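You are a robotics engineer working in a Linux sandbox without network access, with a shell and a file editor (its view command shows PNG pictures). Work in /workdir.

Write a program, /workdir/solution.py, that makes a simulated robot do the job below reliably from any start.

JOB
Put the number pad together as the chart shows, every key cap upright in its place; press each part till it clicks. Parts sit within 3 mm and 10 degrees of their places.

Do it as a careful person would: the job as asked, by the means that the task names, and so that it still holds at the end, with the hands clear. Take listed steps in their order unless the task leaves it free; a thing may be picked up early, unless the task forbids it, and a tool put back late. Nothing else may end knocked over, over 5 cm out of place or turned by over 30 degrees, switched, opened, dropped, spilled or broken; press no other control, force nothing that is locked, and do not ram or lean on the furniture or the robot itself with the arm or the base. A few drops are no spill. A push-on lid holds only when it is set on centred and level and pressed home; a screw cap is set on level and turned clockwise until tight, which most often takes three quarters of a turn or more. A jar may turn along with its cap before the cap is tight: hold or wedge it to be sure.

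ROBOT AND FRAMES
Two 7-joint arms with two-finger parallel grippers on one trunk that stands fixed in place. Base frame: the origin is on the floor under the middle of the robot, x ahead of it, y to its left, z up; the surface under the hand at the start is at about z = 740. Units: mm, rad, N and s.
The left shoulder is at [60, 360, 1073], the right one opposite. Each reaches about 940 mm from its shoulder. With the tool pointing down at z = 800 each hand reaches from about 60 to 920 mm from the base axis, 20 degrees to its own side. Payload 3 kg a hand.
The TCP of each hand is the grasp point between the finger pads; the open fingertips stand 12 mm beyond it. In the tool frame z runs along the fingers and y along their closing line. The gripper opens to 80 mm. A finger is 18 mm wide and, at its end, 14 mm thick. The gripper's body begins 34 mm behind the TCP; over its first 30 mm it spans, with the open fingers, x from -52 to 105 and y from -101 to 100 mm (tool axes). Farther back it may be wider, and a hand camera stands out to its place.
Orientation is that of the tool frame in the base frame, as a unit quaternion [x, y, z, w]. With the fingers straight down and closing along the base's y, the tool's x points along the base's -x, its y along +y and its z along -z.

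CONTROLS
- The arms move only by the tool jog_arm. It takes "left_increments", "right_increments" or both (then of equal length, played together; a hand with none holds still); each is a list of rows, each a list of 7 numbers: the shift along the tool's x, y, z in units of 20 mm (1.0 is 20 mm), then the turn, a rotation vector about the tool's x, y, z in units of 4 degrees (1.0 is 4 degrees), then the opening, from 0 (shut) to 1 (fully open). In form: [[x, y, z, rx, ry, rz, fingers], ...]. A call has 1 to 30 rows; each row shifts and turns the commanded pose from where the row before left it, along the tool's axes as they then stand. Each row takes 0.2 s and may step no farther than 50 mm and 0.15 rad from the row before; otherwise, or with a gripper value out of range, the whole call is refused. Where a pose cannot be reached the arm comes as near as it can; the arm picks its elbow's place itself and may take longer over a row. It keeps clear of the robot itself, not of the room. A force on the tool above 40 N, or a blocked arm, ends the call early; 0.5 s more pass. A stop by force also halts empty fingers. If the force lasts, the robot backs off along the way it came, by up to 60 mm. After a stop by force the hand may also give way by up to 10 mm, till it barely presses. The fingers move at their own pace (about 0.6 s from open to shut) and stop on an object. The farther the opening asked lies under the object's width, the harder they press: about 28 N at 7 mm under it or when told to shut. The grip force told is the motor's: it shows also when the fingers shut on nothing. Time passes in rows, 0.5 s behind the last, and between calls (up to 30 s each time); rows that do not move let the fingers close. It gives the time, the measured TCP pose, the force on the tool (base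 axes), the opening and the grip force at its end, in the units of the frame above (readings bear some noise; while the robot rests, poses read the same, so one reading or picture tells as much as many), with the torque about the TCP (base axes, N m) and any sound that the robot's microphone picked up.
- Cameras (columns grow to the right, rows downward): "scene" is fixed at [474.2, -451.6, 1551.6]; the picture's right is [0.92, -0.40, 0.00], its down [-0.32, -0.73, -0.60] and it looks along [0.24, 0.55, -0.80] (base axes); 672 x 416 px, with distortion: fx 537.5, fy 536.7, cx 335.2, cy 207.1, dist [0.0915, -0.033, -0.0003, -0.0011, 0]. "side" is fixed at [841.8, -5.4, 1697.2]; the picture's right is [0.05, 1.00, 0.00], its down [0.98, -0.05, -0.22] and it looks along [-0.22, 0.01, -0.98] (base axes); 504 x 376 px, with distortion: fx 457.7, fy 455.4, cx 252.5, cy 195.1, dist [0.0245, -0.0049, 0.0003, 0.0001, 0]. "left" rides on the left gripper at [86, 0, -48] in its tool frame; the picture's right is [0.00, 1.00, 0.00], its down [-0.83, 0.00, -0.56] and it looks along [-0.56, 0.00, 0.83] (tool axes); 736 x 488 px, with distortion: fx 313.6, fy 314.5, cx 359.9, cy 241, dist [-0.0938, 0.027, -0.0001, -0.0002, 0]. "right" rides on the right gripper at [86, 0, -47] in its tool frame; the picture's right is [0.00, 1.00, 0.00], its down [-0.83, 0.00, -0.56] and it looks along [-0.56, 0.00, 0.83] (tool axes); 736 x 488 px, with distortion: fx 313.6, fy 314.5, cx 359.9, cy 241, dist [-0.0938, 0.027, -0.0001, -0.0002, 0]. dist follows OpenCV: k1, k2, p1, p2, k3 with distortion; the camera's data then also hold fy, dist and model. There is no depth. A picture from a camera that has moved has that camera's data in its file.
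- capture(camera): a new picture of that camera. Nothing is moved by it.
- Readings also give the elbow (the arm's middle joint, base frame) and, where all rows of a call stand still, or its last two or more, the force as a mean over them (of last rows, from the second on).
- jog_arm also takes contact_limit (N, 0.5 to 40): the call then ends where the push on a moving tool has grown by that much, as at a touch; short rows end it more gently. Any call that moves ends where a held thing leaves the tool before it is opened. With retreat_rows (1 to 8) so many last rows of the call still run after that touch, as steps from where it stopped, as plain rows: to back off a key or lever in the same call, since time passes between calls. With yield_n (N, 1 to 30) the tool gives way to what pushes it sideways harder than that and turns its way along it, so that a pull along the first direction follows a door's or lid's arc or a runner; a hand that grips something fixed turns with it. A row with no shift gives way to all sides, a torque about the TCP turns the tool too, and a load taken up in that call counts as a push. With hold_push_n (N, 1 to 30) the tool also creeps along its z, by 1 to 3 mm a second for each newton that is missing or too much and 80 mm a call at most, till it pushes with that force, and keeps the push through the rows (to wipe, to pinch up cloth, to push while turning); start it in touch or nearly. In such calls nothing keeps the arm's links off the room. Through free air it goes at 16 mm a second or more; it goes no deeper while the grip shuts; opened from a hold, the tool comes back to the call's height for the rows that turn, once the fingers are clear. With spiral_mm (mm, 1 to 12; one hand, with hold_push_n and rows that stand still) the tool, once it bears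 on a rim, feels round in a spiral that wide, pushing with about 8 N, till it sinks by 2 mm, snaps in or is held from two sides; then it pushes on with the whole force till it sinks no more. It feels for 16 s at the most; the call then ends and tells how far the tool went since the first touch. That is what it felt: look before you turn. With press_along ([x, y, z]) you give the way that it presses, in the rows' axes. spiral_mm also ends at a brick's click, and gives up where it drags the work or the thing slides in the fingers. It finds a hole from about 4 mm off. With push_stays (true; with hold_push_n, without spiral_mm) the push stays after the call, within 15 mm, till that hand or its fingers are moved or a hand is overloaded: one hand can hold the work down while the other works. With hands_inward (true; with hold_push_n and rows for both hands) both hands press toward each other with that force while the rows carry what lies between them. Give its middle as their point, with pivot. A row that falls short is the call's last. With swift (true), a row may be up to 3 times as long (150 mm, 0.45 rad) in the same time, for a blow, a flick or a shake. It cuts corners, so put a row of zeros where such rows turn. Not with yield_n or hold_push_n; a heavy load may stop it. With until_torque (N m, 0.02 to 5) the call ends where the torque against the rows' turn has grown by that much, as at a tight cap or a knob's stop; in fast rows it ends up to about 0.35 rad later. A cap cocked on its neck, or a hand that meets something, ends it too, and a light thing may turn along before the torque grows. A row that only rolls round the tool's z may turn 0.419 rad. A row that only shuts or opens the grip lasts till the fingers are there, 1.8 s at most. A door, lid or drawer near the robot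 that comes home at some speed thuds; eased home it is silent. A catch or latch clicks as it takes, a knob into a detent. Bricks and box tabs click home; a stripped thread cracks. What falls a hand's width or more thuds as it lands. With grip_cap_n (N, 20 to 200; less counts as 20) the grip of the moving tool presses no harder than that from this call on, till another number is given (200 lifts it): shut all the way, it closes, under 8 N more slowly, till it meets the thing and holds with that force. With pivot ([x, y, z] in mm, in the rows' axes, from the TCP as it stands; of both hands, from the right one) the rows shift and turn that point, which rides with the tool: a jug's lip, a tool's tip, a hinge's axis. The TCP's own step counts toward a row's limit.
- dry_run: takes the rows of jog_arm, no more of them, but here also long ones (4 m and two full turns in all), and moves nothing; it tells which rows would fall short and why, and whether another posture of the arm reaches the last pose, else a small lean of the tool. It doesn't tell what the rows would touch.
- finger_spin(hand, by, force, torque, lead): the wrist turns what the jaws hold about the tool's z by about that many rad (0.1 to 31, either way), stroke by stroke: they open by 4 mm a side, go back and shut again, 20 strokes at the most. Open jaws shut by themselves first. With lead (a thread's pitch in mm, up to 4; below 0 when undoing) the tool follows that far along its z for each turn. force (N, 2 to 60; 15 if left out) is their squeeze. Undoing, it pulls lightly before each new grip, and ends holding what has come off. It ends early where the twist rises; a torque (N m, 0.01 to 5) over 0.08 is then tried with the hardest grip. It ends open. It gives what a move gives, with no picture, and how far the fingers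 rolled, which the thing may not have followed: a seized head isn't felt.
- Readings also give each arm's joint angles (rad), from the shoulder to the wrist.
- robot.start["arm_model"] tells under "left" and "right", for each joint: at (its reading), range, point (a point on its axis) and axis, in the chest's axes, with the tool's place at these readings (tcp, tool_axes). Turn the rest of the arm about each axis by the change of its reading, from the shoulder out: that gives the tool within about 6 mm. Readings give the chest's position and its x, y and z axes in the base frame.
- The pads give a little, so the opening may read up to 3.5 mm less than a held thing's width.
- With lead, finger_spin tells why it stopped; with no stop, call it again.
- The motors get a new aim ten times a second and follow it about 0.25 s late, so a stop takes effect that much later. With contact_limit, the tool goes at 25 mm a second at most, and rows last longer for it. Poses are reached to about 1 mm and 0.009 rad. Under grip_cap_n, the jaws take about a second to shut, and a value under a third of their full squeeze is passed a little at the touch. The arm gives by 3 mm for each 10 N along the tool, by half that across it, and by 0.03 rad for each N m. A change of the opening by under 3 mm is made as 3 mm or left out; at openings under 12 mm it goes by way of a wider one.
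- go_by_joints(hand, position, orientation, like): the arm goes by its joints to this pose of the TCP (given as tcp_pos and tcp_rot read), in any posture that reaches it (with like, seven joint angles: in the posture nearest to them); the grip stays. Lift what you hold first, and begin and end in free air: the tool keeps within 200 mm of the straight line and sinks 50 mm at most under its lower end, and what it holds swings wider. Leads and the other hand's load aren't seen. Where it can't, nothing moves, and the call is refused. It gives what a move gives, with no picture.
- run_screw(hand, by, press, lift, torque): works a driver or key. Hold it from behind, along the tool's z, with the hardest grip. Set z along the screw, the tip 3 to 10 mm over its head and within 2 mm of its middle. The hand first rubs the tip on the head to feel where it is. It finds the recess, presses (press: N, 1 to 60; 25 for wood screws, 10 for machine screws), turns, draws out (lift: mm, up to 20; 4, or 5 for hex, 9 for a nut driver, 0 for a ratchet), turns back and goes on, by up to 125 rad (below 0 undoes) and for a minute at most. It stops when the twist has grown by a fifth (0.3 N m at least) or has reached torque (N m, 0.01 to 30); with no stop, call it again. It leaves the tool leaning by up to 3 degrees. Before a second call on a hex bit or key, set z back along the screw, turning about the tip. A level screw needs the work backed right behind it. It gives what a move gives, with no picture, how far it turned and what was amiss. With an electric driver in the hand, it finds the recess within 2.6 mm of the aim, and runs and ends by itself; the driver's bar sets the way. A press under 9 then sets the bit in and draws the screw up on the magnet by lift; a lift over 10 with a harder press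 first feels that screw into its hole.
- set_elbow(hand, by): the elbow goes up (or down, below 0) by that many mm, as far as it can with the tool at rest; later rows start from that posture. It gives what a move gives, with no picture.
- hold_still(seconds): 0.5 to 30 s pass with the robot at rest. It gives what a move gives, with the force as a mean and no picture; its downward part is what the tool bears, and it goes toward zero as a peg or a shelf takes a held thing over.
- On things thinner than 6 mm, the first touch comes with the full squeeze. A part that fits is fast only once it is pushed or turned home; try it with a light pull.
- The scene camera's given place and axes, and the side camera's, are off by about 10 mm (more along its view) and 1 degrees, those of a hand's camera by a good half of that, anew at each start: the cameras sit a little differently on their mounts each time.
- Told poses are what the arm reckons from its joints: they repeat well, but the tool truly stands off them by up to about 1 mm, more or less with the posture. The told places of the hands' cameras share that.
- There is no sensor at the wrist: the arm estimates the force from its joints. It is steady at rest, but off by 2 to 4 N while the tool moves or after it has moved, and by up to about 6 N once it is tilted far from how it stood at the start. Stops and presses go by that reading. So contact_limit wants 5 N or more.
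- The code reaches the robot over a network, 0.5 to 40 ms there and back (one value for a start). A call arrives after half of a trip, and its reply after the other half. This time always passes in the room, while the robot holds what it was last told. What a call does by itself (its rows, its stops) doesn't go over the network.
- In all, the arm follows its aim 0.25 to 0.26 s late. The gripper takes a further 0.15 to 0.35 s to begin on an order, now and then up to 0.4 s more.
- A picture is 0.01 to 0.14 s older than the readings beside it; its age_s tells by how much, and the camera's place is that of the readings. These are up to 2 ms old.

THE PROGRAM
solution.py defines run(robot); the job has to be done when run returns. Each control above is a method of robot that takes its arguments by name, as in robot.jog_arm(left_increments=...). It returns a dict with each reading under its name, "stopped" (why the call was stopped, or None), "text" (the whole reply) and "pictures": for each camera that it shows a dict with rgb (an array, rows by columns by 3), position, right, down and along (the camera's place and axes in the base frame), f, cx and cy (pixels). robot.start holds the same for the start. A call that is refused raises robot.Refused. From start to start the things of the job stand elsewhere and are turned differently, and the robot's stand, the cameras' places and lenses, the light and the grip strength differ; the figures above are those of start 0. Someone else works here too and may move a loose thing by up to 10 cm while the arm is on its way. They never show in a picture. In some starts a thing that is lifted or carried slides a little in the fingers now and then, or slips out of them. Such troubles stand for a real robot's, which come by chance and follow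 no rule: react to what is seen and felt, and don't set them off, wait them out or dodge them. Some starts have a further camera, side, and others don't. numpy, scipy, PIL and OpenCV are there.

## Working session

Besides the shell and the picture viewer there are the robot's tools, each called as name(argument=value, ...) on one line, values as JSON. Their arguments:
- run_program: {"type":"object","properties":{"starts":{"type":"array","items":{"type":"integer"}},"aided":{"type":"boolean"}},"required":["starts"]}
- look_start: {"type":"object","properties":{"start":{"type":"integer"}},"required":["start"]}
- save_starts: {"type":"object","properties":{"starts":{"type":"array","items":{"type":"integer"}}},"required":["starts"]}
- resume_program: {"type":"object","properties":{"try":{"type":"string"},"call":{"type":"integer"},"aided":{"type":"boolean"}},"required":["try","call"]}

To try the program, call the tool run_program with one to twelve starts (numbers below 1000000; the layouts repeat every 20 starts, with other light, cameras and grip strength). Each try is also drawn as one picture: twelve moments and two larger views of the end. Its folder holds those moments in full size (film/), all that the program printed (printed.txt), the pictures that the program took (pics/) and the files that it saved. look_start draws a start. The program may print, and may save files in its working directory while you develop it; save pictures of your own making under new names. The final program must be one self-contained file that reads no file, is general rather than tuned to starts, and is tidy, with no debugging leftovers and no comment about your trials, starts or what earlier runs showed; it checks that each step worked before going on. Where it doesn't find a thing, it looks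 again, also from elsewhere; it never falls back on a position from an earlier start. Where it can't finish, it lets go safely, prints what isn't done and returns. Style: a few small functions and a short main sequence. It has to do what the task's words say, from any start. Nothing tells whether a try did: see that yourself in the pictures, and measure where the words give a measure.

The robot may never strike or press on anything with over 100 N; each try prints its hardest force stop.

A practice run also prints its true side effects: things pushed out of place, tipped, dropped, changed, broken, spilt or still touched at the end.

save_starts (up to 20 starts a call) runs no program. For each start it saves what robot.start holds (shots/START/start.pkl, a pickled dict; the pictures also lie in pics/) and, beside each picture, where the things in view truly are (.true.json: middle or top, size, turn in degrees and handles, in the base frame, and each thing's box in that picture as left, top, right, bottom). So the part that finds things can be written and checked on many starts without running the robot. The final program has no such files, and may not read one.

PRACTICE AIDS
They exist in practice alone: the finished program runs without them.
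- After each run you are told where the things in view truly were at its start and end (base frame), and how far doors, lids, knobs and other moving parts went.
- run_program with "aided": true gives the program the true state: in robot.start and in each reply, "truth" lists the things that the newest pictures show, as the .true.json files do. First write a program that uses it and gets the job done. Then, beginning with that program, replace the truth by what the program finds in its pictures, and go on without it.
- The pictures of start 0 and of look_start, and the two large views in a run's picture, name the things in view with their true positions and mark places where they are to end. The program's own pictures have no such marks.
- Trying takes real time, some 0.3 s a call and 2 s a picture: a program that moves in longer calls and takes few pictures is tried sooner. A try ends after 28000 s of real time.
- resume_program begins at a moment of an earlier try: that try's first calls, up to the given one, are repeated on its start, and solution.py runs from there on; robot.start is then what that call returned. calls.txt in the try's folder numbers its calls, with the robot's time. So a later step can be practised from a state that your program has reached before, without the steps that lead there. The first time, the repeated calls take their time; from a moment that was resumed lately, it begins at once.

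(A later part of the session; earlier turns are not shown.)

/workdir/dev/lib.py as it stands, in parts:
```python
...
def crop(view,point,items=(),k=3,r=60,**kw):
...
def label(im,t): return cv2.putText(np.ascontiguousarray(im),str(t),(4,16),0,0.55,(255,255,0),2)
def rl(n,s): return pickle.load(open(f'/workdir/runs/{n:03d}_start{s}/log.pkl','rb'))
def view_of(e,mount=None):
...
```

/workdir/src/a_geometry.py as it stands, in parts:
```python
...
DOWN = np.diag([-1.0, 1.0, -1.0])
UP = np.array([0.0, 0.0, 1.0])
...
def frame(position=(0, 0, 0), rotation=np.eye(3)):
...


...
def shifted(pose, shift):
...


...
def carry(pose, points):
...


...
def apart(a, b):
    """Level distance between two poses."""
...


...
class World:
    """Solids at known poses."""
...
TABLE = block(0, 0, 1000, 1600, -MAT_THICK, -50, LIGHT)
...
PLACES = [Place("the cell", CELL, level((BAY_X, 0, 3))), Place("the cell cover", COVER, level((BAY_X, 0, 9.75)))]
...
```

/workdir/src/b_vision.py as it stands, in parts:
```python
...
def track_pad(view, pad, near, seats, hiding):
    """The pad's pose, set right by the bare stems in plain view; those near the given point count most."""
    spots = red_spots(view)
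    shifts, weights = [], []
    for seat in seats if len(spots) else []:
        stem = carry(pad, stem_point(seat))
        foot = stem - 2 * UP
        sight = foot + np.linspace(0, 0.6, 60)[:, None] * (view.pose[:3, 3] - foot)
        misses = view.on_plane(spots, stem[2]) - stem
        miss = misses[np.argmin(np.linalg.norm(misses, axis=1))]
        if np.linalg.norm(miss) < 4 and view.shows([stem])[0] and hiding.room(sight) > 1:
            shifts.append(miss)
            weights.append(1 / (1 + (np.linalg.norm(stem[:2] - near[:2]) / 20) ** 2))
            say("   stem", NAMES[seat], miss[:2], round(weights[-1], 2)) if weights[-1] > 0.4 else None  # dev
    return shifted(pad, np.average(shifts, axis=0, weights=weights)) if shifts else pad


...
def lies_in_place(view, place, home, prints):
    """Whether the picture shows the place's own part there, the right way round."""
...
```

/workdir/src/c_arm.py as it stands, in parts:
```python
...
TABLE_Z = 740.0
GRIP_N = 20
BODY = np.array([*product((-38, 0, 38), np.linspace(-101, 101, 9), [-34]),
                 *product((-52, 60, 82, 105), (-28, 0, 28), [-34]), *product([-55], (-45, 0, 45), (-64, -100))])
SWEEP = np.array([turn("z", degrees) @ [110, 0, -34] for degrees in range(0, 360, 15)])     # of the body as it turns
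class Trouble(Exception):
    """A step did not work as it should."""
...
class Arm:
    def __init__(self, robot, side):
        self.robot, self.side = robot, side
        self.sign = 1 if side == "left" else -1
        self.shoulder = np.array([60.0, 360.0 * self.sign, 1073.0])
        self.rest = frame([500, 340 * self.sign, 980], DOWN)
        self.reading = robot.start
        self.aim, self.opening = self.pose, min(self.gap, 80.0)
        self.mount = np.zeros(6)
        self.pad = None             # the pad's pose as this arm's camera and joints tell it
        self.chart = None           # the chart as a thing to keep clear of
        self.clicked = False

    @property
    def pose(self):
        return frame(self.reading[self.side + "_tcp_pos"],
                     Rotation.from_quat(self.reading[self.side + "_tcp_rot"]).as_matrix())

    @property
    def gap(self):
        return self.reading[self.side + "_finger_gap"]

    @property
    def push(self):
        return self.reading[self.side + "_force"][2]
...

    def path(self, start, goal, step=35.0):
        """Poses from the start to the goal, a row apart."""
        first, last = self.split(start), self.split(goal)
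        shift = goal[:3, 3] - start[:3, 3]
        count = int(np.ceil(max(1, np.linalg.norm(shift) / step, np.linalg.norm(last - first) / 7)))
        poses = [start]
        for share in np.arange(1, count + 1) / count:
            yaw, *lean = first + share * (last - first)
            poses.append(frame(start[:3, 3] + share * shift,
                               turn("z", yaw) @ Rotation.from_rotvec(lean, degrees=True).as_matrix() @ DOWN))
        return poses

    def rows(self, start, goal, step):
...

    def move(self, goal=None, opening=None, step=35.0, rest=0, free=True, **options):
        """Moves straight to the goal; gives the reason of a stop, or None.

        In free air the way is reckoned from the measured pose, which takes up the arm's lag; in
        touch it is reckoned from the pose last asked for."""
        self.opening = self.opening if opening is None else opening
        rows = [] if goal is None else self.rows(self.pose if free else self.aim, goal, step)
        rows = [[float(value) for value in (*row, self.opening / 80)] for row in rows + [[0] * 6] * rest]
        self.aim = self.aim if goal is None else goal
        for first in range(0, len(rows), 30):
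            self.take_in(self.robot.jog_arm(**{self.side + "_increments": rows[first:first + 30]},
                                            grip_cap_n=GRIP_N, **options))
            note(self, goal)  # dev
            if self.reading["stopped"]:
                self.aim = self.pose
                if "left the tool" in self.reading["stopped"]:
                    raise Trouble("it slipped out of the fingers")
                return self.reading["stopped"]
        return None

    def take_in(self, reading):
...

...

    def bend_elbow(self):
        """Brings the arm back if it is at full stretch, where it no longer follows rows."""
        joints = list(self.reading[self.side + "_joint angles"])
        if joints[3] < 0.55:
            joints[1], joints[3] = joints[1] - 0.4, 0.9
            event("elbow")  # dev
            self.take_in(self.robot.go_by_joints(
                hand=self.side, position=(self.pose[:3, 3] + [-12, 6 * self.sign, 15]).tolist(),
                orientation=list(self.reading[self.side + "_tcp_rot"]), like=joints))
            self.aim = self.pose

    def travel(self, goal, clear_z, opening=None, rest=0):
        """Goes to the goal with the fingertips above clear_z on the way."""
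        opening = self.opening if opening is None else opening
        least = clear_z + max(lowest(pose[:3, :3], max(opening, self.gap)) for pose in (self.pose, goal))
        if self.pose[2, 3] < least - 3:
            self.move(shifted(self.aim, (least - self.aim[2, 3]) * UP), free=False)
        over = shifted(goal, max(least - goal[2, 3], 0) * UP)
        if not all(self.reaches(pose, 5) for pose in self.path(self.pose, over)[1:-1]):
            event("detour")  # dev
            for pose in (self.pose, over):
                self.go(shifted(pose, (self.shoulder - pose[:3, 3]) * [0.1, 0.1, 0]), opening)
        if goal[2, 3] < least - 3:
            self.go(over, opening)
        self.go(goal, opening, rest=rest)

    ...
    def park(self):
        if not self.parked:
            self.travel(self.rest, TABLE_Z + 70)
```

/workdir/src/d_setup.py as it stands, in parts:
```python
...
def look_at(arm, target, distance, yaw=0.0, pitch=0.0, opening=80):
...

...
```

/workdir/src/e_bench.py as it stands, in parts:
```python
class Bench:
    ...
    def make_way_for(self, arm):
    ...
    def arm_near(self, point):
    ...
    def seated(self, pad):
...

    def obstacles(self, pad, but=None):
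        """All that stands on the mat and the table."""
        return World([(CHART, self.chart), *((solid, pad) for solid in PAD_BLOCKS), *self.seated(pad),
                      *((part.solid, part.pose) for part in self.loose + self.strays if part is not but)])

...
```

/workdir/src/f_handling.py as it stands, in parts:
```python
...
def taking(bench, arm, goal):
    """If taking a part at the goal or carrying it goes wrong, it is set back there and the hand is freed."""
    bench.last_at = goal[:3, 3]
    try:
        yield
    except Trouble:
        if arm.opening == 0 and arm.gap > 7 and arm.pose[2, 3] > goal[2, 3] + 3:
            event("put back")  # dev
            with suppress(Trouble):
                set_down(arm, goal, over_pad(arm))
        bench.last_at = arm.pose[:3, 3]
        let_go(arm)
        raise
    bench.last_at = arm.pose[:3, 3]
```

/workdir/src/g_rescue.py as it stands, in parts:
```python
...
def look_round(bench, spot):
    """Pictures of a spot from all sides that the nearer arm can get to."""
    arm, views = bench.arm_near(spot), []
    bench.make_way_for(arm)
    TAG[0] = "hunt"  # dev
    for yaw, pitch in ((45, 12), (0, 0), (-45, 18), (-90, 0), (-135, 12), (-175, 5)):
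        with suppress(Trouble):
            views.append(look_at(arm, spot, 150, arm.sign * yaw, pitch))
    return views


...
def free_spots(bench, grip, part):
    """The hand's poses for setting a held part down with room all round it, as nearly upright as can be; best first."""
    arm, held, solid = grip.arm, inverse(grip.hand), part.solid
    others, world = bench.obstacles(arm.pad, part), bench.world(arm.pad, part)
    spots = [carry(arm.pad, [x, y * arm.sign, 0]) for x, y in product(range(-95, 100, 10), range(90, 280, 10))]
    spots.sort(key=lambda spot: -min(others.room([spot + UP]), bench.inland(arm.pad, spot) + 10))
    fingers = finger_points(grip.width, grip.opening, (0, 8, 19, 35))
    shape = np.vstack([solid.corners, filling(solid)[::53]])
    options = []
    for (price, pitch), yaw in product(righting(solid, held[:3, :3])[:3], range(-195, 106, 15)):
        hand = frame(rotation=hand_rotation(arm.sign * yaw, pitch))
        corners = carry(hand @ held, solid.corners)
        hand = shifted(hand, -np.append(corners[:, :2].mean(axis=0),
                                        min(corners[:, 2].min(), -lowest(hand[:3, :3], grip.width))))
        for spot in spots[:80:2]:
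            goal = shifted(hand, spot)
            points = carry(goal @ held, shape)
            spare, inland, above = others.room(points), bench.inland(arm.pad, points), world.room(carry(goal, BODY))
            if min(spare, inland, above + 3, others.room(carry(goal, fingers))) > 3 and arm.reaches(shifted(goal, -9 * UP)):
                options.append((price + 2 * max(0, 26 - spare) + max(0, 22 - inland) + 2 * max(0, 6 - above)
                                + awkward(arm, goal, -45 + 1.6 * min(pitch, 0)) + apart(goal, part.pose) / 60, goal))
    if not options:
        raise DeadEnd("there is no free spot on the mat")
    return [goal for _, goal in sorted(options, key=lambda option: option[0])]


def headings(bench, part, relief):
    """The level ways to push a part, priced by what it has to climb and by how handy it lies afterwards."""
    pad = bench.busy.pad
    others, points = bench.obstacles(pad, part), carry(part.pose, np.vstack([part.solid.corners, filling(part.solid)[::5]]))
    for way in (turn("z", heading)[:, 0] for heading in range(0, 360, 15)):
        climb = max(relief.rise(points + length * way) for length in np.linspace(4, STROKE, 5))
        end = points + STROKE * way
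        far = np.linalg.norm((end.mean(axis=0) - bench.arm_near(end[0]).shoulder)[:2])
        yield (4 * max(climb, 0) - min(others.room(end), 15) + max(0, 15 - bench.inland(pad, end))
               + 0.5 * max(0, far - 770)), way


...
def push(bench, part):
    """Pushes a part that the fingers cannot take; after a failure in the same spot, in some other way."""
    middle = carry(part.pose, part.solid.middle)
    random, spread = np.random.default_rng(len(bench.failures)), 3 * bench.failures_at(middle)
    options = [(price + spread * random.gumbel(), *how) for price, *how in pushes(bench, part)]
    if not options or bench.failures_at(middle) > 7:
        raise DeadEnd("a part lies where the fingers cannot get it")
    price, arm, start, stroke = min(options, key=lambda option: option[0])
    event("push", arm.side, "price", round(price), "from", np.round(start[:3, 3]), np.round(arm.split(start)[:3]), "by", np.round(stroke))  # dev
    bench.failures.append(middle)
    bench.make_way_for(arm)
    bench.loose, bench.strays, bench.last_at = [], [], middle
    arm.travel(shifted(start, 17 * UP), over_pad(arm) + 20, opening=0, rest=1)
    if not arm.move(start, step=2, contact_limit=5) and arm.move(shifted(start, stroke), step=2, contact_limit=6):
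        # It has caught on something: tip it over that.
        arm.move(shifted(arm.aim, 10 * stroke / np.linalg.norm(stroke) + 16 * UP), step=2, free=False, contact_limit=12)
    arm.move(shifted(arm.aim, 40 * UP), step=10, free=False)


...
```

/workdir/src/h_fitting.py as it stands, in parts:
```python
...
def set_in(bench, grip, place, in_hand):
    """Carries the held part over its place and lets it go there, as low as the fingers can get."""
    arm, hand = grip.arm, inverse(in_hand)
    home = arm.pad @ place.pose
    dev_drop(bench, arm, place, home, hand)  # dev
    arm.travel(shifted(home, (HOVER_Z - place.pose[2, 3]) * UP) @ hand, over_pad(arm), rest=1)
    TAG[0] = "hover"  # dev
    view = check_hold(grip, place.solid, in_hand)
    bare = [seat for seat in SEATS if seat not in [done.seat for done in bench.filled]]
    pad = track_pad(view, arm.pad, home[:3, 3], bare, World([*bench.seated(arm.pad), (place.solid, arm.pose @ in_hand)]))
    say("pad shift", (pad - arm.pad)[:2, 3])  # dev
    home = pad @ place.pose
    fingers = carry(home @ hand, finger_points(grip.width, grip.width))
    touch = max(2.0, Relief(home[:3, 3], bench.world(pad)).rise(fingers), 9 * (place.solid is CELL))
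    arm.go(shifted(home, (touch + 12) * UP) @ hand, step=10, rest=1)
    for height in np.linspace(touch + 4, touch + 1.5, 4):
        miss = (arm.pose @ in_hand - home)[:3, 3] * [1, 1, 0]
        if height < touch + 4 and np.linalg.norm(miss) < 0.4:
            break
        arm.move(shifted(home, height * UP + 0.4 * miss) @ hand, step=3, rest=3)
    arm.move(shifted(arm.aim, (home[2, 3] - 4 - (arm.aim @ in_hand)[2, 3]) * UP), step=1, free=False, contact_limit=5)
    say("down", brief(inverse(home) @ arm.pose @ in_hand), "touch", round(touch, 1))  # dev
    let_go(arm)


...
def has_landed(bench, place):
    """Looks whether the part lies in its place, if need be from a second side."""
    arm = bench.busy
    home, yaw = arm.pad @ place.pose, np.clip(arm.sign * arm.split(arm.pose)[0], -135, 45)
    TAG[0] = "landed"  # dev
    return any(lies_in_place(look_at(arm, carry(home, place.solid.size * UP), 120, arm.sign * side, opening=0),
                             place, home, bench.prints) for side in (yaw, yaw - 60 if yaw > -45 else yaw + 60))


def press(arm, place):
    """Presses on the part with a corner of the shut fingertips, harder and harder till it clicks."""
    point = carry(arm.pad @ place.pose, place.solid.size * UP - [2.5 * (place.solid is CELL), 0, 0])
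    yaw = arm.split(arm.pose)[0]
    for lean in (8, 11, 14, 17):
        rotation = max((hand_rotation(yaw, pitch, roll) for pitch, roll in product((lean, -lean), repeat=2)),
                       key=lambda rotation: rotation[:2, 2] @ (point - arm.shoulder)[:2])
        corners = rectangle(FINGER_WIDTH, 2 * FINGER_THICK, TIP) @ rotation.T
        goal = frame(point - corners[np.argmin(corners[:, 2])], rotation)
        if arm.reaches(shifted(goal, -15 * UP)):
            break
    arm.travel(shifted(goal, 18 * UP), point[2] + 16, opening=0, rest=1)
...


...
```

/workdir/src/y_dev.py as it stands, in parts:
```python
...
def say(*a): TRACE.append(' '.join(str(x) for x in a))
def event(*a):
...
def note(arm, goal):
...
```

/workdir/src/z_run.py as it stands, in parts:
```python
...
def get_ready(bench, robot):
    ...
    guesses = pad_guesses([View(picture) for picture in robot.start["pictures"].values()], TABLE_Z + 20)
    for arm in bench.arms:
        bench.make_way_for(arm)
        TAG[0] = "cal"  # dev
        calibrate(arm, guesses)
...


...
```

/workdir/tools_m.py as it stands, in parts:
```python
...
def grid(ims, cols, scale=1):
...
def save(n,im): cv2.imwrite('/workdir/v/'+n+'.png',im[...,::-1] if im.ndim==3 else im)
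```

View /workdir/v/scenes.png

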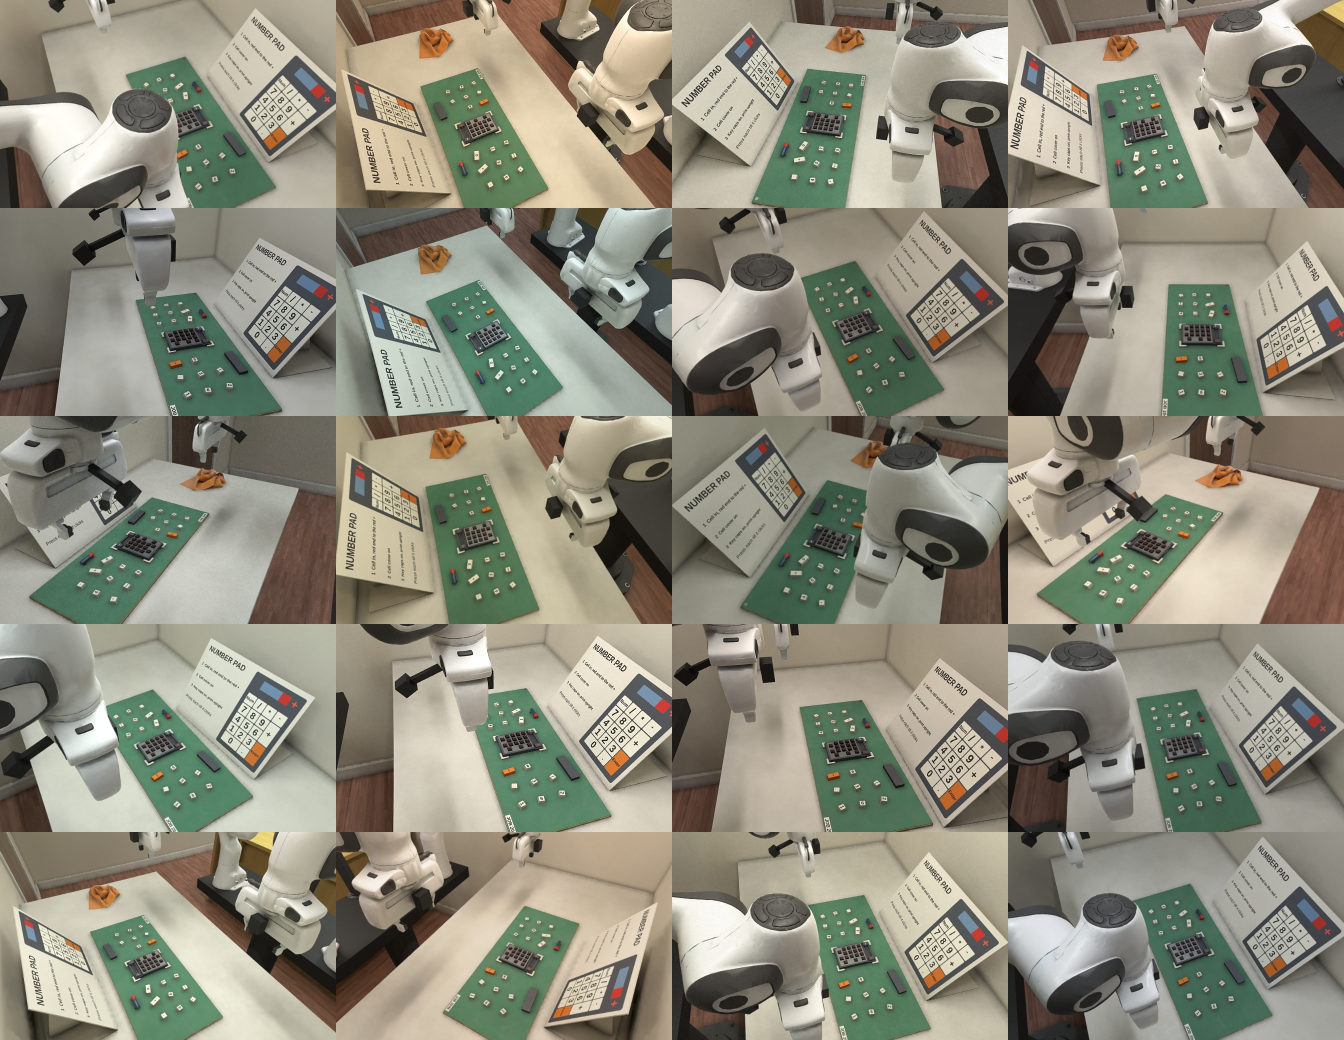

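```bash
cd /workdir && python - <<'E'
p='src/c_arm.py'; s=open(p).read()
s=s.replace("self.rest = frame([500, 340 * self.sign, 980], DOWN)","self.rest = frame([660, 380 * self.sign, 1010], DOWN)")
s=s.replace("GRIP_N = 20\n","GRIP_N = 20\nREST_JOINTS = [0.0, 0.25, 0.0, 1.95, 0.0, 0.8, 0.0]\n")
s=s.replace('''    @property
    def push(self):
        return self.reading[self.side + "_force"][2]
''','''    @property
    def holding(self):
        return self.opening == 0 and self.gap > 5 and self.reading[self.side + "_finger_force"] > 8
''')
s=s.replace('''        for first in range(0, len(rows), 30):
''','''        for first in range(0, len(rows), 30):
            held = self.holding
''')
s=s.replace('''            if self.reading["stopped"]:
                self.aim = self.pose
                if "left the tool" in self.reading["stopped"]:
                    raise Trouble("it slipped out of the fingers")
                return self.reading["stopped"]
''','''            stop = self.reading["stopped"]
            self.aim = self.pose if stop else self.aim
            if "left the tool" in (stop or "") or (held and self.gap < 3):
                raise Trouble("it slipped out of the fingers")
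            if stop:
                return stop
''')
a=s.index("    def bend_elbow"); b=s.index("    def travel")
s=s[:a]+'''    def swing(self, goal, joints):
        """Goes to the goal by the joints, in the posture nearest to the given one."""
        with suppress(self.robot.Refused):
            self.take_in(self.robot.go_by_joints(hand=self.side, position=goal[:3, 3].tolist(), like=joints,
                                                 orientation=Rotation.from_matrix(goal[:3, :3]).as_quat().tolist()))
            note(self, goal)  # dev
        self.aim = self.pose

    def bend_elbow(self):
        """Brings the arm back if it is at full stretch, where it no longer follows rows."""
        joints = list(self.reading[self.side + "_joint angles"])
        event("not there", np.round(joints, 2))  # dev
        if joints[3] < 0.55:
            joints[1], joints[3] = joints[1] - 0.4, 0.9
            self.swing(shifted(self.pose, [-12, 6 * self.sign, 15]), joints)

'''+s[b:]
s=s.replace('''        if not self.parked:
            self.travel(self.rest, TABLE_Z + 70)''','''        """Takes the arm out of the way and unwinds its shoulder."""
        if not self.parked:
            with suppress(Trouble):
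                self.travel(self.rest, TABLE_Z + 70)
            if self.pose[2, 3] > TABLE_Z + 150:
                self.swing(self.rest, REST_JOINTS)
        if not self.parked:
            raise Trouble(f"the {self.side} arm did not get out of the way")''')
open(p,'w').write(s)

p='src/f_handling.py'; s=open(p).read()
s=s.replace("if arm.opening == 0 and arm.gap > 7 and arm.pose","if arm.holding and arm.pose")
open(p,'w').write(s)

p='src/g_rescue.py'; s=open(p).read()
s=s.replace("step=2, contact_limit=6):\n        # It","step=0.8, contact_limit=5):\n        # It").replace("step=2, free=False, contact_limit=12)","step=1.2, free=False, contact_limit=9)")
s=s.replace('''        far = np.linalg.norm((end.mean(axis=0) - bench.arm_near(end[0]).shoulder)[:2])
''','').replace("0.5 * max(0, far - 770)), way","bench.arm_near(end[0]).remoteness(end.mean(axis=0))), way")
s=s.replace("+ apart(goal, part.pose) / 60, goal))","+ apart(goal, part.pose) / 60\n                                + arm.remoteness(spot), goal))")
s=s.replace('''            views.append(look_at(arm, spot, 150, arm.sign * yaw, pitch))
''','''            views.append(look_at(arm, spot, 150, arm.sign * yaw, pitch))
            bench.follow_pad(views[-1], spot)
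''')
open(p,'w').write(s)
p='src/c_arm.py'; s=open(p).read()
s=s.replace('''    def path(self''','''    def remoteness(self, point):
        """A price on a point that is too far out for the hand to lean every way."""
        return 0.4 * max(0, np.linalg.norm((point - self.shoulder)[:2]) - 735)

    def path(self''')
open(p,'w').write(s)

p='src/e_bench.py'; s=open(p).read()
s=s.replace('''    def obstacles(self''','''    def follow_pad(self, view, near, *hiding):
        """The pad's pose as the view shows it. If it has been shifted, both arms take note of that."""
        known = self.busy.pad
        bare = [place.seat for place in PLACES if place.seat and place not in self.filled]
        seen = track_pad(view, known, near, bare, World([(TABLE, known), *self.seated(known), *hiding]))
        say("pad shift", (seen - known)[:2, 3])  # dev
        for arm in self.arms if apart(seen, known) > 0.9 else []:
            arm.pad = shifted(arm.pad, 0.4 * (seen - known)[:3, 3])
        return seen

    def obstacles(self''')
open(p,'w').write(s)

p='src/h_fitting.py'; s=open(p).read()
a=s.index("    bare = [seat for seat"); b=s.index("    home = pad @ place.pose")
s=s[:a]+"    pad = bench.follow_pad(view, home[:3, 3], (place.solid, arm.pose @ in_hand))\n"+s[b:]
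a=s.index("    return any(lies_in_place(look_at"); b=s.index("def press(")
s=s[:a]+'''    for side in (yaw, yaw - 60 if yaw > -45 else yaw + 60):
        view = look_at(arm, carry(home, place.solid.size * UP), 120, arm.sign * side, opening=0)
        pad = bench.follow_pad(view, home[:3, 3], (place.solid, home))
        if lies_in_place(view, place, pad @ place.pose, bench.prints):
            return True
    return False


'''+s[b:]
open(p,'w').write(s)
p='src/b_vision.py'; s=open(p).read()
s=s.replace("np.linalg.norm(miss) < 4 and view","np.linalg.norm(miss) < 5 and view")
open(p,'w').write(s)
p='src/z_run.py'; s=open(p).read()
s=s.replace('''    for arm in bench.arms:
        bench.make_way_for(arm)
''','''    bench.busy.park()
    for arm in bench.arms:
        bench.make_way_for(arm)
''')
open(p,'w').write(s)
E
grep -n "\.push\b" src/*.py; ./build.sh
```

```text
(no output)
```

run_program(starts=[4,5,6])

```text
start 4: the program ran to its end; ended at 1390 s after 856 calls; force stops 1, the hardest at 40 N; side effects: none; picture: runs/024_start4/film.png
truly, at the start (base frame, mm): penlight cell middle [849.0, 135.0, 757.0], turned -90.0 degrees; cell cover middle [849.0, -135.0, 755.0], turned -86.0 degrees; key cap middle [672.0, 168.0, 755.0], turned -92.0 degrees; key cap middle [789.0, -157.0, 755.0], turned -68.0 degrees; key cap middle [674.0, 222.0, 755.0], turned -68.0 degrees; key cap middle [787.0, 226.0, 755.0], turned -85.0 degrees; key cap middle [728.0, 113.0, 755.0], turned -89.0 degrees; key cap middle [733.0, -100.0, 755.0], turned 6.0 degrees; key cap middle [673.0, 110.0, 755.0], turned -101.0 degrees; key cap middle [729.0, 227.0, 755.0], turned -82.0 degrees; key cap middle [730.0, 169.0, 755.0], turned -112.0 degrees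; key cap middle [729.0, -216.0, 755.0], turned -10.0 degrees; key cap middle [673.0, -216.0, 755.0], turned -75.0 degrees; key cap middle [790.0, -215.0, 755.0], turned -108.0 degrees; key cap middle [731.0, -157.0, 755.0], turned -74.0 degrees; wide key cap middle [790.0, 111.0, 755.0], turned -109.0 degrees
truly, at the end (base frame, mm): penlight cell middle [796.0, 5.0, 760.0], turned -90.0 degrees; cell cover middle [862.0, 2.0, 755.0], turned -90.0 degrees; key cap middle [672.0, 168.0, 755.0], turned -92.0 degrees; key cap middle [789.0, -157.0, 755.0], turned -68.0 degrees; key cap middle [674.0, 222.0, 755.0], turned -68.0 degrees; key cap middle [787.0, 226.0, 755.0], turned -85.0 degrees; key cap middle [728.0, 113.0, 755.0], turned -89.0 degrees; key cap middle [734.0, -100.0, 755.0], turned 6.0 degrees; key cap middle [673.0, 110.0, 755.0], turned -101.0 degrees; key cap middle [729.0, 227.0, 755.0], turned -82.0 degrees; key cap middle [730.0, 169.0, 755.0], turned -112.0 degrees; key cap middle [729.0, -216.0, 755.0], turned -10.0 degrees; key cap middle [673.0, -216.0, 755.0], turned -75.0 degrees; key cap middle [790.0, -215.0, 755.0], turned -108.0 degrees; key cap middle [731.0, -157.0, 755.0], turned -74.0 degrees; wide key cap middle [790.0, 111.0, 755.0], turned -109.0 degrees
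56 push right price 25 from [ 882. -161.  769.] [-15.  -0. -24.] by [-25.   7.   0.]
cell cover #68 again: it did not click
cell cover #82 locate at [796. -42.] 4 [802.02   6.42 765.65  -0.02  20.71] 0.57
cell cover #82 push right price 47 from [782. -23. 791.] [ 45. -10. -12.] by [25. 25.  0.]
cell cover #96 locate at [804.   6.] 4 [ 817.56    7.87  757.06 -177.62   33.68] 0.84
cell cover #96 push left price 59 from [792.  37. 783.] [-45.  -0. -24.] by [ 27. -27.   0.]
cell cover #110 locate at [820.   8.] 4 [832.89   5.06 763.15   0.56 156.67] 0.89
cell cover #110 push left price 66 from [808.  -0. 781.] [-180.   18.   20.] by [28.  0.  0.]
cell cover #123 locate at [831.   5.] 4 [832.12   5.76 749.63   0.21   1.02] 0.71
cell cover #123 push right price 77 from [820. -18. 776.] [150. -18.  20.] by [16. 28.  0.]
cell cover #136 locate at [832.   6.] 4 [ 832.76    5.41  749.31 -179.71    2.1 ] 0.72
cell cover #136 push left price 81 from [821.  29. 776.] [-150.   18.   20.] by [ 16. -28.   0.]
cell cover #149 locate at [833.   5.] 4 [834.49   1.02 750.2   -0.43   6.94] 0.75
cell cover #149 push right price 77 from [823. -23. 778.] [150. -18.  20.] by [16. 28.  0.]
cell cover #157 push right price 69 from [822. -22. 777.] [150. -18.  20.] by [16. 28.  0.]
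cell cover #170 locate at [834.   1.] 4 [ 837.39    4.12  760.29 -179.4   178.7 ] 0.8
cell cover #170 push left price 73 from [817.  -7. 775.] [-165.   18.   20.] by [27.  7.  0.]
cell cover #183 locate at [837.   4.] 4 [ 839.81    4.7   750.04 -179.81    8.67] 0.82
cell cover #183 push left price 76 from [825.  35. 777.] [-150.   18.   20.] by [ 18. -31.   0.]
cell cover #196 locate at [841.   5.] 4 [843.46   2.33 760.34   0.03 171.49] 0.84
cell cover #196 push left price 77 from [825.  37. 776.] [-150.   18.   20.] by [ 19. -33.   0.]
cell cover #204 push right price 112 from [809.  -9. 776.] [195. -10.  40.] by [33.  9.  0.]
cell cover #204 detour
Stopped: a part lies where the fingers cannot get it.
Not done: the cell cover; the cap in row 1, column 4; the cap in row 1, column 1; the cap in row 1, column 3; the cap in row 1, column 2; the cap in row 2, column 3; the cap in row 2, column 1; the cap in row 3, column 1; the cap in row 5, column 1; the cap in row 5, column 3; the cap in row 4, column 1; the cap in row 4, column 3; the cap in row 4, column 4; the cap in row 3, column 2; the cap in row 2, column 4; the cap in row 2, column 2; the cap in row 3, column 3; the cap in row 4, column 2
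end 1390.1

start 5: the program ran to its end; ended at 924 s after 711 calls; force stops 0; side effects: none; picture: runs/024_start5/film.png
truly, at the start (base frame, mm): penlight cell middle [849.0, 135.0, 757.0], turned -90.0 degrees; cell cover middle [849.0, -135.0, 755.0], turned -86.0 degrees; key cap middle [672.0, 168.0, 755.0], turned -92.0 degrees; key cap middle [789.0, -157.0, 755.0], turned -68.0 degrees; key cap middle [674.0, 222.0, 755.0], turned -68.0 degrees; key cap middle [787.0, 226.0, 755.0], turned -85.0 degrees; key cap middle [728.0, 113.0, 755.0], turned -89.0 degrees; key cap middle [733.0, -100.0, 755.0], turned 6.0 degrees; key cap middle [673.0, 110.0, 755.0], turned -101.0 degrees; key cap middle [729.0, 227.0, 755.0], turned -82.0 degrees; key cap middle [730.0, 169.0, 755.0], turned -112.0 degrees; key cap middle [729.0, -216.0, 755.0], turned -10.0 degrees; key cap middle [673.0, -216.0, 755.0], turned -75.0 degrees; key cap middle [790.0, -215.0, 755.0], turned -108.0 degrees; key cap middle [731.0, -157.0, 755.0], turned -74.0 degrees; wide key cap middle [790.0, 111.0, 755.0], turned -109.0 degrees
truly, at the end (base frame, mm): penlight cell middle [798.0, 4.0, 760.0], turned -90.0 degrees; cell cover middle [798.0, 4.0, 765.0], turned -90.0 degrees; key cap middle [769.0, 33.0, 776.0], turned -91.0 degrees; key cap middle [769.0, 14.0, 776.0], turned -90.0 degrees; key cap middle [769.0, -5.0, 776.0], turned -90.0 degrees; key cap middle [769.0, -25.0, 777.0], turned -90.0 degrees; key cap middle [750.0, 33.0, 776.0], turned -91.0 degrees; key cap middle [750.0, 14.0, 776.0], turned -90.0 degrees; key cap middle [750.0, -5.0, 776.0], turned -90.0 degrees; key cap middle [731.0, 33.0, 776.0], turned -90.0 degrees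; key cap middle [731.0, 14.0, 776.0], turned -90.0 degrees; key cap middle [731.0, -5.0, 776.0], turned -90.0 degrees; key cap middle [712.0, 33.0, 776.0], turned -89.0 degrees; key cap middle [712.0, 14.0, 776.0], turned -90.0 degrees; key cap middle [712.0, -5.0, 776.0], turned -90.0 degrees; wide key cap middle [693.0, 23.0, 776.0], turned -89.0 degrees
cell #22 detour
cell cover #26 rescue right price 111 w 33 from [ 850. -163.  768.] [ 79. -10.   0.] to [ 719. -272.  768.] [-0.  0.  0.] tilt 1.33
3 #78 TROUBLE it slipped out of the fingers
The number pad is together.
end 924.3

start 6: the program ran to its end; ended at 987 s after 723 calls; force stops 0; side effects: none; picture: runs/024_start6/film.png
truly, at the start (base frame, mm): penlight cell middle [849.0, 135.0, 757.0], turned -90.0 degrees; cell cover middle [849.0, -135.0, 755.0], turned -86.0 degrees; key cap middle [672.0, 168.0, 755.0], turned -92.0 degrees; key cap middle [789.0, -157.0, 755.0], turned -68.0 degrees; key cap middle [674.0, 222.0, 755.0], turned -68.0 degrees; key cap middle [787.0, 226.0, 755.0], turned -85.0 degrees; key cap middle [728.0, 113.0, 755.0], turned -89.0 degrees; key cap middle [733.0, -100.0, 755.0], turned 6.0 degrees; key cap middle [673.0, 110.0, 755.0], turned -101.0 degrees; key cap middle [729.0, 227.0, 755.0], turned -82.0 degrees; key cap middle [730.0, 169.0, 755.0], turned -112.0 degrees; key cap middle [729.0, -216.0, 755.0], turned -10.0 degrees; key cap middle [673.0, -216.0, 755.0], turned -75.0 degrees; key cap middle [790.0, -215.0, 755.0], turned -108.0 degrees; key cap middle [731.0, -157.0, 755.0], turned -74.0 degrees; wide key cap middle [790.0, 111.0, 755.0], turned -109.0 degrees
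truly, at the end (base frame, mm): penlight cell middle [798.0, 4.0, 760.0], turned -90.0 degrees; cell cover middle [798.0, 4.0, 765.0], turned -90.0 degrees; key cap middle [769.0, 33.0, 776.0], turned -90.0 degrees; key cap middle [769.0, 14.0, 777.0], turned -90.0 degrees; key cap middle [769.0, -5.0, 776.0], turned -90.0 degrees; key cap middle [769.0, -24.0, 776.0], turned -91.0 degrees; key cap middle [750.0, 33.0, 776.0], turned -90.0 degrees; key cap middle [750.0, 14.0, 776.0], turned -89.0 degrees; key cap middle [750.0, -5.0, 776.0], turned -90.0 degrees; key cap middle [731.0, 33.0, 776.0], turned -90.0 degrees; key cap middle [731.0, 14.0, 776.0], turned -89.0 degrees; key cap middle [731.0, -5.0, 776.0], turned -91.0 degrees; key cap middle [712.0, 33.0, 776.0], turned -92.0 degrees; key cap middle [712.0, 14.0, 776.0], turned -90.0 degrees; key cap middle [712.0, -5.0, 776.0], turned -91.0 degrees; wide key cap middle [693.0, 23.0, 776.0], turned -90.0 degrees
cell #22 detour
cell cover #26 push right price 27 from [ 874. -112.  772.] [-45.  18. -12.] by [-21. -21.   0.]
cell cover #34 push right price 24 from [ 870. -114.  772.] [135. -18.  20.] by [-21. -21.   0.]
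cell cover #42 rescue right price 86 w 33 from [ 825. -140.  765.] [ 84.   0. -10.] to [ 731. -264.  771.] [-0.  0.  0.] tilt 10.0
The number pad is together.
end 987.1
```

```bash
cd /workdir && cat > dev/sl.sh <<'E'
#!/bin/bash
# usage: sl.sh run start pic0 pic1
awk "/picture $3 /,/picture $4 /" /workdir/runs/$(printf %03d $1)_start$2/trace.txt | sed 's/stopped in row \([0-9]*\).*was asked[^h]*\(.*\)heard/ FORCE \1 heard/; s/stopped in row \([0-9]*\).*was asked.*/ FORCE \1/; s/q \[[^]]*\]//; s/  */ /g' | grep -v "err F.*gap \(79\|80\)\|stem " | cut -c1-${5:-190}
E
chmod +x dev/sl.sh; head -12 runs/024_start4/printed.txt | cut -c1-200; dev/sl.sh 24 4 56 69 | grep -v "gap 79\|gap 80\|survey"; grep -n "above 40\|40 N" runs/024_start4/trace.txt | cut -c1-260
```

```text
cell #22 detour
cell cover #26 push right price 23 from [ 873. -135.  765.] [180.   0.  20.] by [-26.   0.   0.]
cell cover #36 TROUBLE it slipped out of the fingers
cell cover #46 rescue right price 91 w 33 from [837. -99. 765.] [ 71.   0. -20.] to [ 717. -272.  778.] [ -0.   0. -10.] tilt 10.0
cell cover #46 TROUBLE the fingers met something on the way down
cell cover #56 push right price 25 from [ 882. -161.  769.] [-15.  -0. -24.] by [-25.   7.   0.]
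cell cover #68 again: it did not click
cell cover #82 locate at [796. -42.] 4 [802.02   6.42 765.65  -0.02  20.71] 0.57
cell cover #82 push right price 47 from [782. -23. 791.] [ 45. -10. -12.] by [25. 25.  0.]
cell cover #96 locate at [804.   6.] 4 [ 817.56    7.87  757.06 -177.62   33.68] 0.84
cell cover #96 push left price 59 from [792.  37. 783.] [-45.  -0. -24.] by [ 27. -27.   0.]
cell cover #110 locate at [820.   8.] 4 [832.89   5.06 763.15   0.56 156.67] 0.89
EVENT cell cover push right price 25 from [ 882. -161. 769.] [-15. -0. -24.] by [-25. 7. 0.]
 . r [882.0, -160.3, 831.9] [-15. -0. -24.] err [-0.4 0.9 0.8] F [-1.1, 0.9, -1.6] gap 0.0 10.5 t 351.2 
 . r [882.3, -161.5, 786.1] [-15. 0. -24.] err [-0.1 -0.3 -0.1] F [-0.8, 0.2, -1.5] gap 0.0 10.4 t 352.3 
 . r [882.3, -161.6, 769.1] [-15. 0. -24.] err [-0.1 -0.4 -0.1] F [-2.2, 0.8, -1.1] gap 0.0 10.9 t 354.7 
 . r [876.1, -159.6, 769.9] [-15. 0. -24.] err [18.8 -5.1 0.7] F [-0.8, 0.6, -2.2] gap 0.0 10.8 t 357.3 FORCE 11
 . r [866.4, -157.1, 786.1] [-15. 0. -24.] err [-0. -0.1 0.2] F [-1.6, 1.2, -2.5] gap 0.0 10.7 t 361.0 
 . r [865.5, -157.2, 825.0] [-15. 0. -24.] err [-0.9 -0.2 -0.9] F [-0.8, 0.1, -1.6] gap 0.0 10.9 t 362.4 
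plan cell cover right price 47.7 hand [ -0.4 -47.98 16.45] [ 82.01 -1.99 -10. -0.17] [ 90. -1.99 -10. -0.17] body 6.4
 . r [846.8, -202.5, 812.3] [ 82. -2. -10.] err [ 0.3 -1. -0.6] F [-1.3, 0.0, -0.6] gap 34.9 0.0 t 399.0 
 . r [846.9, -202.6, 812.6] [ 81. -2. -10.] err F [-1.4, 0.2, -0.6] gap 34.9 0.0 t 400.0 
 # picture 65 over cell cover
seen [ 853.3 -154.47 750.4 -8.05 0. ] 0.86 
 . r [845.4, -201.8, 783.4] [ 82. -2. -10.] err [-0.8 0.1 -0.5] F [-1.4, 1.1, -1.1] gap 34.9 0.0 t 401.8 
 . r [846.8, -202.1, 771.4] [ 82. -2. -10.] err [ 0.6 -0.2 0.5] F [-1.4, 0.5, -0.1] gap 34.9 0.0 t 403.2 
 . r [846.4, -201.1, 766.4] [ 82. -2. -10.] err [ 0.2 0.8 -0.5] F [-1.6, 1.4, -1.1] gap 34.9 0.1 t 404.3 
 . r [846.2, -201.1, 766.6] [ 82. -2. -10.] err F [-1.8, 0.4, -1.2] gap 26.2 16.9 t 406.4 
 . r [846.2, -201.1, 766.6] [ 82. -2. -10.] err F [-1.7, 0.5, -1.0] gap 26.2 17.2 t 407.4 
 # picture 66 grip
grip [0.27 0.52 0. 0. 0. ] 0.8 gap 26.2
 . r [845.8, -201.4, 810.5] [ 82. -2. -10.] err [-0.4 0.5 -0.2] F [-1.3, 1.2, -1.6] gap 26.2 17.4 t 408.3 
 . r [796.9, -42.3, 833.0] [ 90. -2. -10.] err [ 0.9 -0. 0.4] F [-1.2, 0.1, -0.4] gap 26.2 16.7 t 410.1 
 . r [797.0, -42.6, 833.0] [ 90. -2. -10.] err F [-0.7, 0.1, -1.0] gap 26.2 16.9 t 411.0 
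 # picture 67 hover
hover [ 0.26 -0.33 0. 0. 0. ] 0.99 gap 26.2
pad shift [-0.59 0.54]
 . r [795.0, -41.4, 793.4] [ 91. -2. -10.] err [-0.4 0.4 0.3] F [-1.9, 0.3, -0.5] gap 26.2 17.5 t 412.7 
 . r [795.2, -41.7, 785.5] [ 90. -2. -10.] err [ 0.1 -0.1 0.4] F [-1.2, -0.3, -0.9] gap 26.2 17.2 t 414.4 
 . r [795.4, -41.6, 783.7] [ 90. -2. -10.] err [ 0.3 0. 11.4] F [-1.6, 0.3, 0.1] gap 26.2 17.4 t 415.9 FORCE 5
down [ 0.23 0.14 7.3 -0.25 0.11] touch 4.8
 . r [795.4, -41.6, 783.7] [ 90. -2. -10.] err F [-1.6, 0.4, -0.5] gap 31.2 0.1 t 417.6 
 . r [795.7, -41.9, 807.8] [ 90. -2. -10.] err [ 0.3 -0.3 -0.7] F [-1.2, 0.4, -0.4] gap 31.2 0.0 t 418.7 
 . r [795.5, -41.9, 812.8] [ 90. -2. -10.] err [ 0.1 -0.3 -0.8] F [-0.7, -0.4, -0.3] gap 31.2 0.0 t 419.5 
 . r [788.0, 32.2, 836.2] [90. -8. -8.] err [0.3 0.4 0.4] F [-0.6, 0.5, -1.3] gap 0.0 15.5 t 420.9 
 . r [788.0, 32.0, 836.3] [90. -8. -8.] err F [-0.7, 0.5, -1.7] gap 0.0 15.1 t 421.9 
 # picture 68 landed
pad shift [-0.29 -0.06]
cover [ 0.53 -1.38 0. -0.63 0. ] 0.6728395061728395 [0.14 0.1 0.11]
 . r [808.1, 10.9, 804.8] [ 90. -11. -11.] err [ 0.5 -0.1 0.2] F [-0.9, 0.8, -1.1] gap 0.0 15.3 t 423.1 
 . r [807.2, 11.3, 795.8] [ 90. -11. -11.] err [-0.4 0.3 0.2] F [-2.4, 0.6, -0.5] gap 0.0 15.1 t 424.4 
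 . r [808.0, 10.8, 785.9] [ 90. -11. -11.] err [ 0.4 -0.2 21.3] F [0.2, 1.1, 0.0] gap 0.0 15.2 t 427.6 FORCE 13
press 9 [ 0.39 -0.2 -0.75] False lean 11
 . r [808.1, 10.9, 785.5] [ 90. -11. -11.] err [ 0.5 -0.1 20.9] F [-0.6, -0.1, 3.2] gap 0.0 15.2 t 430.4 FORCE 12
press 18 [ 0.49 -0.1 -1.15] False lean 11
 . r [810.9, 11.0, 784.2] [ 90. -11. -11.] err [ 3.3 0. 19.6] F [0.4, 0.8, 4.8] gap 0.0 0.0 t 433.7 stopped in row 14 (right hand): the force on the tool passed its limit at 40 N (the readin
press 30 [ 3.29 0. -2.45] False lean 11
 . r [810.5, 10.8, 810.0] [ 90. -11. -11.] err [-0.4 -0.2 -2.5] F [-1.5, 0.5, -1.4] gap 0.0 0.0 t 434.7 
EVENT cell cover again: it did not click
 . r [810.3, 10.7, 818.3] [ 90. -11. -11.] err [-0.6 -0.3 -2. ] F [-1.2, 0.0, -1.2] gap 0.0 0.1 t 435.4 
345:   . r [810.9, 11.0, 784.2] [ 90. -11. -11.] err [ 3.3  0.  19.6] F [0.4, 0.8, 4.8] gap 0.0 0.0 t 433.7 q [ 0.3  1.3  0.3  0.8 -0.2  0.8 -1.1] stopped in row 14 (right hand): the force on the tool passed its limit at 40 N (the readings are from after the s
```

```bash
cd /workdir && for d in runs/01[5-9]_* runs/02[014]_*; do echo $d; awk '/^plan cell cover/{p=$0} /^down/&&p{print "  ",p; print "  ",$0} /^cover \[/&&p{print "  ",$0} /^press/&&p{print "  ",$0} /^OK cell cover/{exit}' $d/trace.txt 2>/dev/null| sed 's/  */ /g' | cut -c1-130 | head -8; done
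cd dev && cat > t30.py <<'E'
from lib import *
L=rl(24,4); ims=[]
for i in (67,68,77,79,80,82,105,107,109):
    v=view_of(L[i]); ims.append(label(crop(v,np.array([797 if i<100 else 825,5,768.]),k=2,r=110,tint=False,gamma=0.6),f"{i} {L[i]['tag']}"))
save('t30',grid(ims,3))
E
python t30.py
```

```text
runs/015_start1
runs/015_start2
runs/016_start1
runs/017_start1
 plan cell cover right price 46.3 hand [ -1.25 -19.24 17.08] [93.85 -5.99 -5.99 -0.31] [90. -5.99 -5.99 -0.31] body 7.5
 down [ 0.75 -0.08 8.94 -0.19 0.41]
 press 9 [ 1.16 -0.72 0.1 ] 0
 press 18 [ 1.16 -0.42 -1.2 ] 1
runs/017_start3
 plan cell cover right price 73.6 hand [-1.98 -1.5 17.78] [93.87 -9. -0. 0. ] [90. -9. 0. 0.] body 4.1
 down [-0.55 0.07 13.13 0.16 0.38]
 press 9 [-0. 0.48 0.5 ] 0
 press 18 [ 0.8 0.28 -1.2 ] 1
runs/017_start4
 plan cell cover right price 47.6 hand [-1.53 -1.3 17.6 ] [93.97 -6.99 -5.99 -0.37] [90. -6.99 -5.99 -0.37] body 9.7
 down [ 0.22 0.23 10.84 0.11 0.41]
 press 9 [ 1.1 -0.38 2.8 ] 0
 press 18 [ 0.5 -0.38 2.3 ] 0
 press 30 [1.5 0.02 1.8 ] 0
 plan cell cover right price 47.6 hand [-1.53 -1.3 17.6 ] [93.97 -6.99 -5.99 -0.37] [90. -6.99 -5.99 -0.37] body 9.7
 down [ 0.16 -0.11 6.91 0.19 0.45]
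 plan cell cover right price 47.6 hand [-1.53 -1.3 17.6 ] [93.97 -6.99 -5.99 -0.37] [90. -6.99 -5.99 -0.37] body 9.7
runs/017_start5
 plan cell cover right price 53.7 hand [-1.73 -1.93 17.57] [93.98 -8. -2. -0.14] [90. -8. -2. -0.14] body 7.5
 down [ 0.51 -0.17 10.94 0.08 0.29]
 press 9 [0.86 0.21 0.4 ] 0
 press 18 [ 0.66 0.11 -1.2 ] 1
runs/017_start6
 plan cell cover right price 81.6 hand [-1.98 0. 17.78] [94.04 -9. 0. -0. ] [90. -9. 0. 0.] body 2.0
 down [ 0.56 -0.36 9.25 0.29 0.02]
 press 9 [ 0.62 -0.24 4.6 ] 0
 press 18 [1.02 0.16 3.9 ] 0
 press 30 [ 1.02 -0.24 2.6 ] 0
 plan cell cover right price 81.6 hand [-1.98 0. 17.78] [94.04 -9. 0. -0. ] [90. -9. 0. 0.] body 2.0
 down [ 0.15 -0.17 -0.6 -0.45 0.29]
 press 9 [-0.03 -0.27 -1.75] 1
runs/017_start7
 plan cell cover right price 84.4 hand [-1.98 0. 17.78] [93.97 -9. 0. -0. ] [90. -9. 0. 0.] body 1.3
 down [ 0.75 -0.23 12.04 -0.02 0.25]
 press 9 [ 0.49 -0.21 2.8 ] 0
 press 18 [ 0.69 -0.41 2.1 ] 0
 press 30 [ 2.39 -0.11 1.4 ] 0
 plan cell cover right price 84.4 hand [-1.98 0. 17.78] [93.97 -9. 0. -0. ] [90. -9. 0. 0.] body 1.3
 down [-0.6 0.18 -0.4 0.02 0.3 ]
 press 9 [ 0.72 -1.15 -0.35] 0
runs/018_start1
runs/019_start1
runs/020_start3
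 plan cell cover right price 37.5 hand [ -0. -47.79 15.38] [ 93.63 0. -10. 0. ] [ 90. 0. -10. 0.] body 7.6
 down [ 0.26 -0.55 3.09 0.07 0.14] touch 4.7
 cover [-0.84 0.72 0. 0.38 0. ] 0.7654320987654321
 press 9 [ 0.47 0.56 -0.05] False lean 11
 press 18 [ 0.57 0.36 -1.45] True lean 11
runs/020_start7
 cover [-2.73 -0.18 0. -0.37 0. ] 0.5075757575757576
 cover [ 0.95 -1.95 0. -0.13 0. ] 0.4012345679012346
 cover [-1.08 -2.22 0. 1.51 0. ] 0.25925925925925924
 cover [-1.51 -1.14 0. -0.39 0. ] 0.47692307692307695
 cover [-2.32 -0.79 0. 0.65 0. ] 0.5378787878787878
 cover [-1.35 -1.32 0. 1.88 0. ] 0.2777777777777778
 plan cell cover right price 36.9 hand [ -0. -47.79 15.38] [ 14.36 -0. -10. -0. ] [ 90. 0. -10. 0.] body 18.1
 down [ 0.52 -0.47 2.51 -0.32 0.44] touch 2.0
runs/021_start2
 cover [ 0.09 -0.75 0. 0.11 0. ] 0.48484848484848486 [1.44 1.05 1.47]
 cover [-2.1 -1.54 0. 0.22 0. ] 0.36419753086419754 [1.47 1.43 0.45]
 plan cell cover right price 40.4 hand [ -0. -47.79 15.38] [178.61 0. -10. 0. ] [ 90. 0. -10. 0.] body 20.4
 down [ 0.13 -0.65 1.39 0.16 0.37] touch 2.0
 cover [-0.95 -0.07 0. 0.32 0. ] 0.8692307692307693 [0.11 0.11 0.11]
 press 9 [ 0.91 -0.26 -0.05] False lean 11
 press 18 [ 1.11 -0.66 -1.35] True lean 11
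runs/024_start4
 cover [-1.96 -1.34 0. -0.04 0. ] 0.5617283950617284 [1.57 1.4 1.25]
 cover [-1.51 -0.81 0. -0.03 0. ] 0.3712121212121212 [1.09 1.34 0.44]
 cover [-0.87 -1.59 0. 1.05 0. ] 0.3333333333333333 [1.44 1.41 0.56]
 cover [-1.14 0.36 0. 0. 0. ] 0.5757575757575758 [0.87 1.36 0.37]
 plan cell cover right price 47.7 hand [ -0.4 -47.98 16.45] [ 82.01 -1.99 -10. -0.17] [ 90. -1.99 -10. -0.17] body 6.4
 down [ 0.23 0.14 7.3 -0.25 0.11] touch 4.8
 cover [ 0.53 -1.38 0. -0.63 0. ] 0.6728395061728395 [0.14 0.1 0.11]
 press 9 [ 0.39 -0.2 -0.75] False lean 11
runs/024_start5
 plan cell cover right price 37.4 hand [ -0. -47.79 15.38] [ 0.77 -0. -10. -0. ] [ 90. 0. -10. 0.] body 32.3
 down [ 0.22 -0.73 2.35 -0.16 0.27] touch 5.3
 cover [-0.23 0.42 0. 0.29 0. ] 0.6975308641975309 [0.11 0.1 0.12]
 press 9 [ 0.29 0.21 -0.05] False lean 11
 press 18 [ 0.19 0.11 -1.55] True lean 11
runs/024_start6
 plan cell cover right price 37.4 hand [ -0. -47.79 15.38] [ 0.2 -0. -10. -0. ] [ 90. 0. -10. 0.] body 32.7
 down [-0.06 -1.25 2.83 0.05 0.41] touch 3.9
 cover [-0.35 -0.11 0. 0.2 0. ] 0.8076923076923077 [0.12 0.08 0.11]
 press 9 [0.4 0.21 0.05] False lean 11
 press 18 [ 0.3 0.31 -1.55] True lean 11
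```

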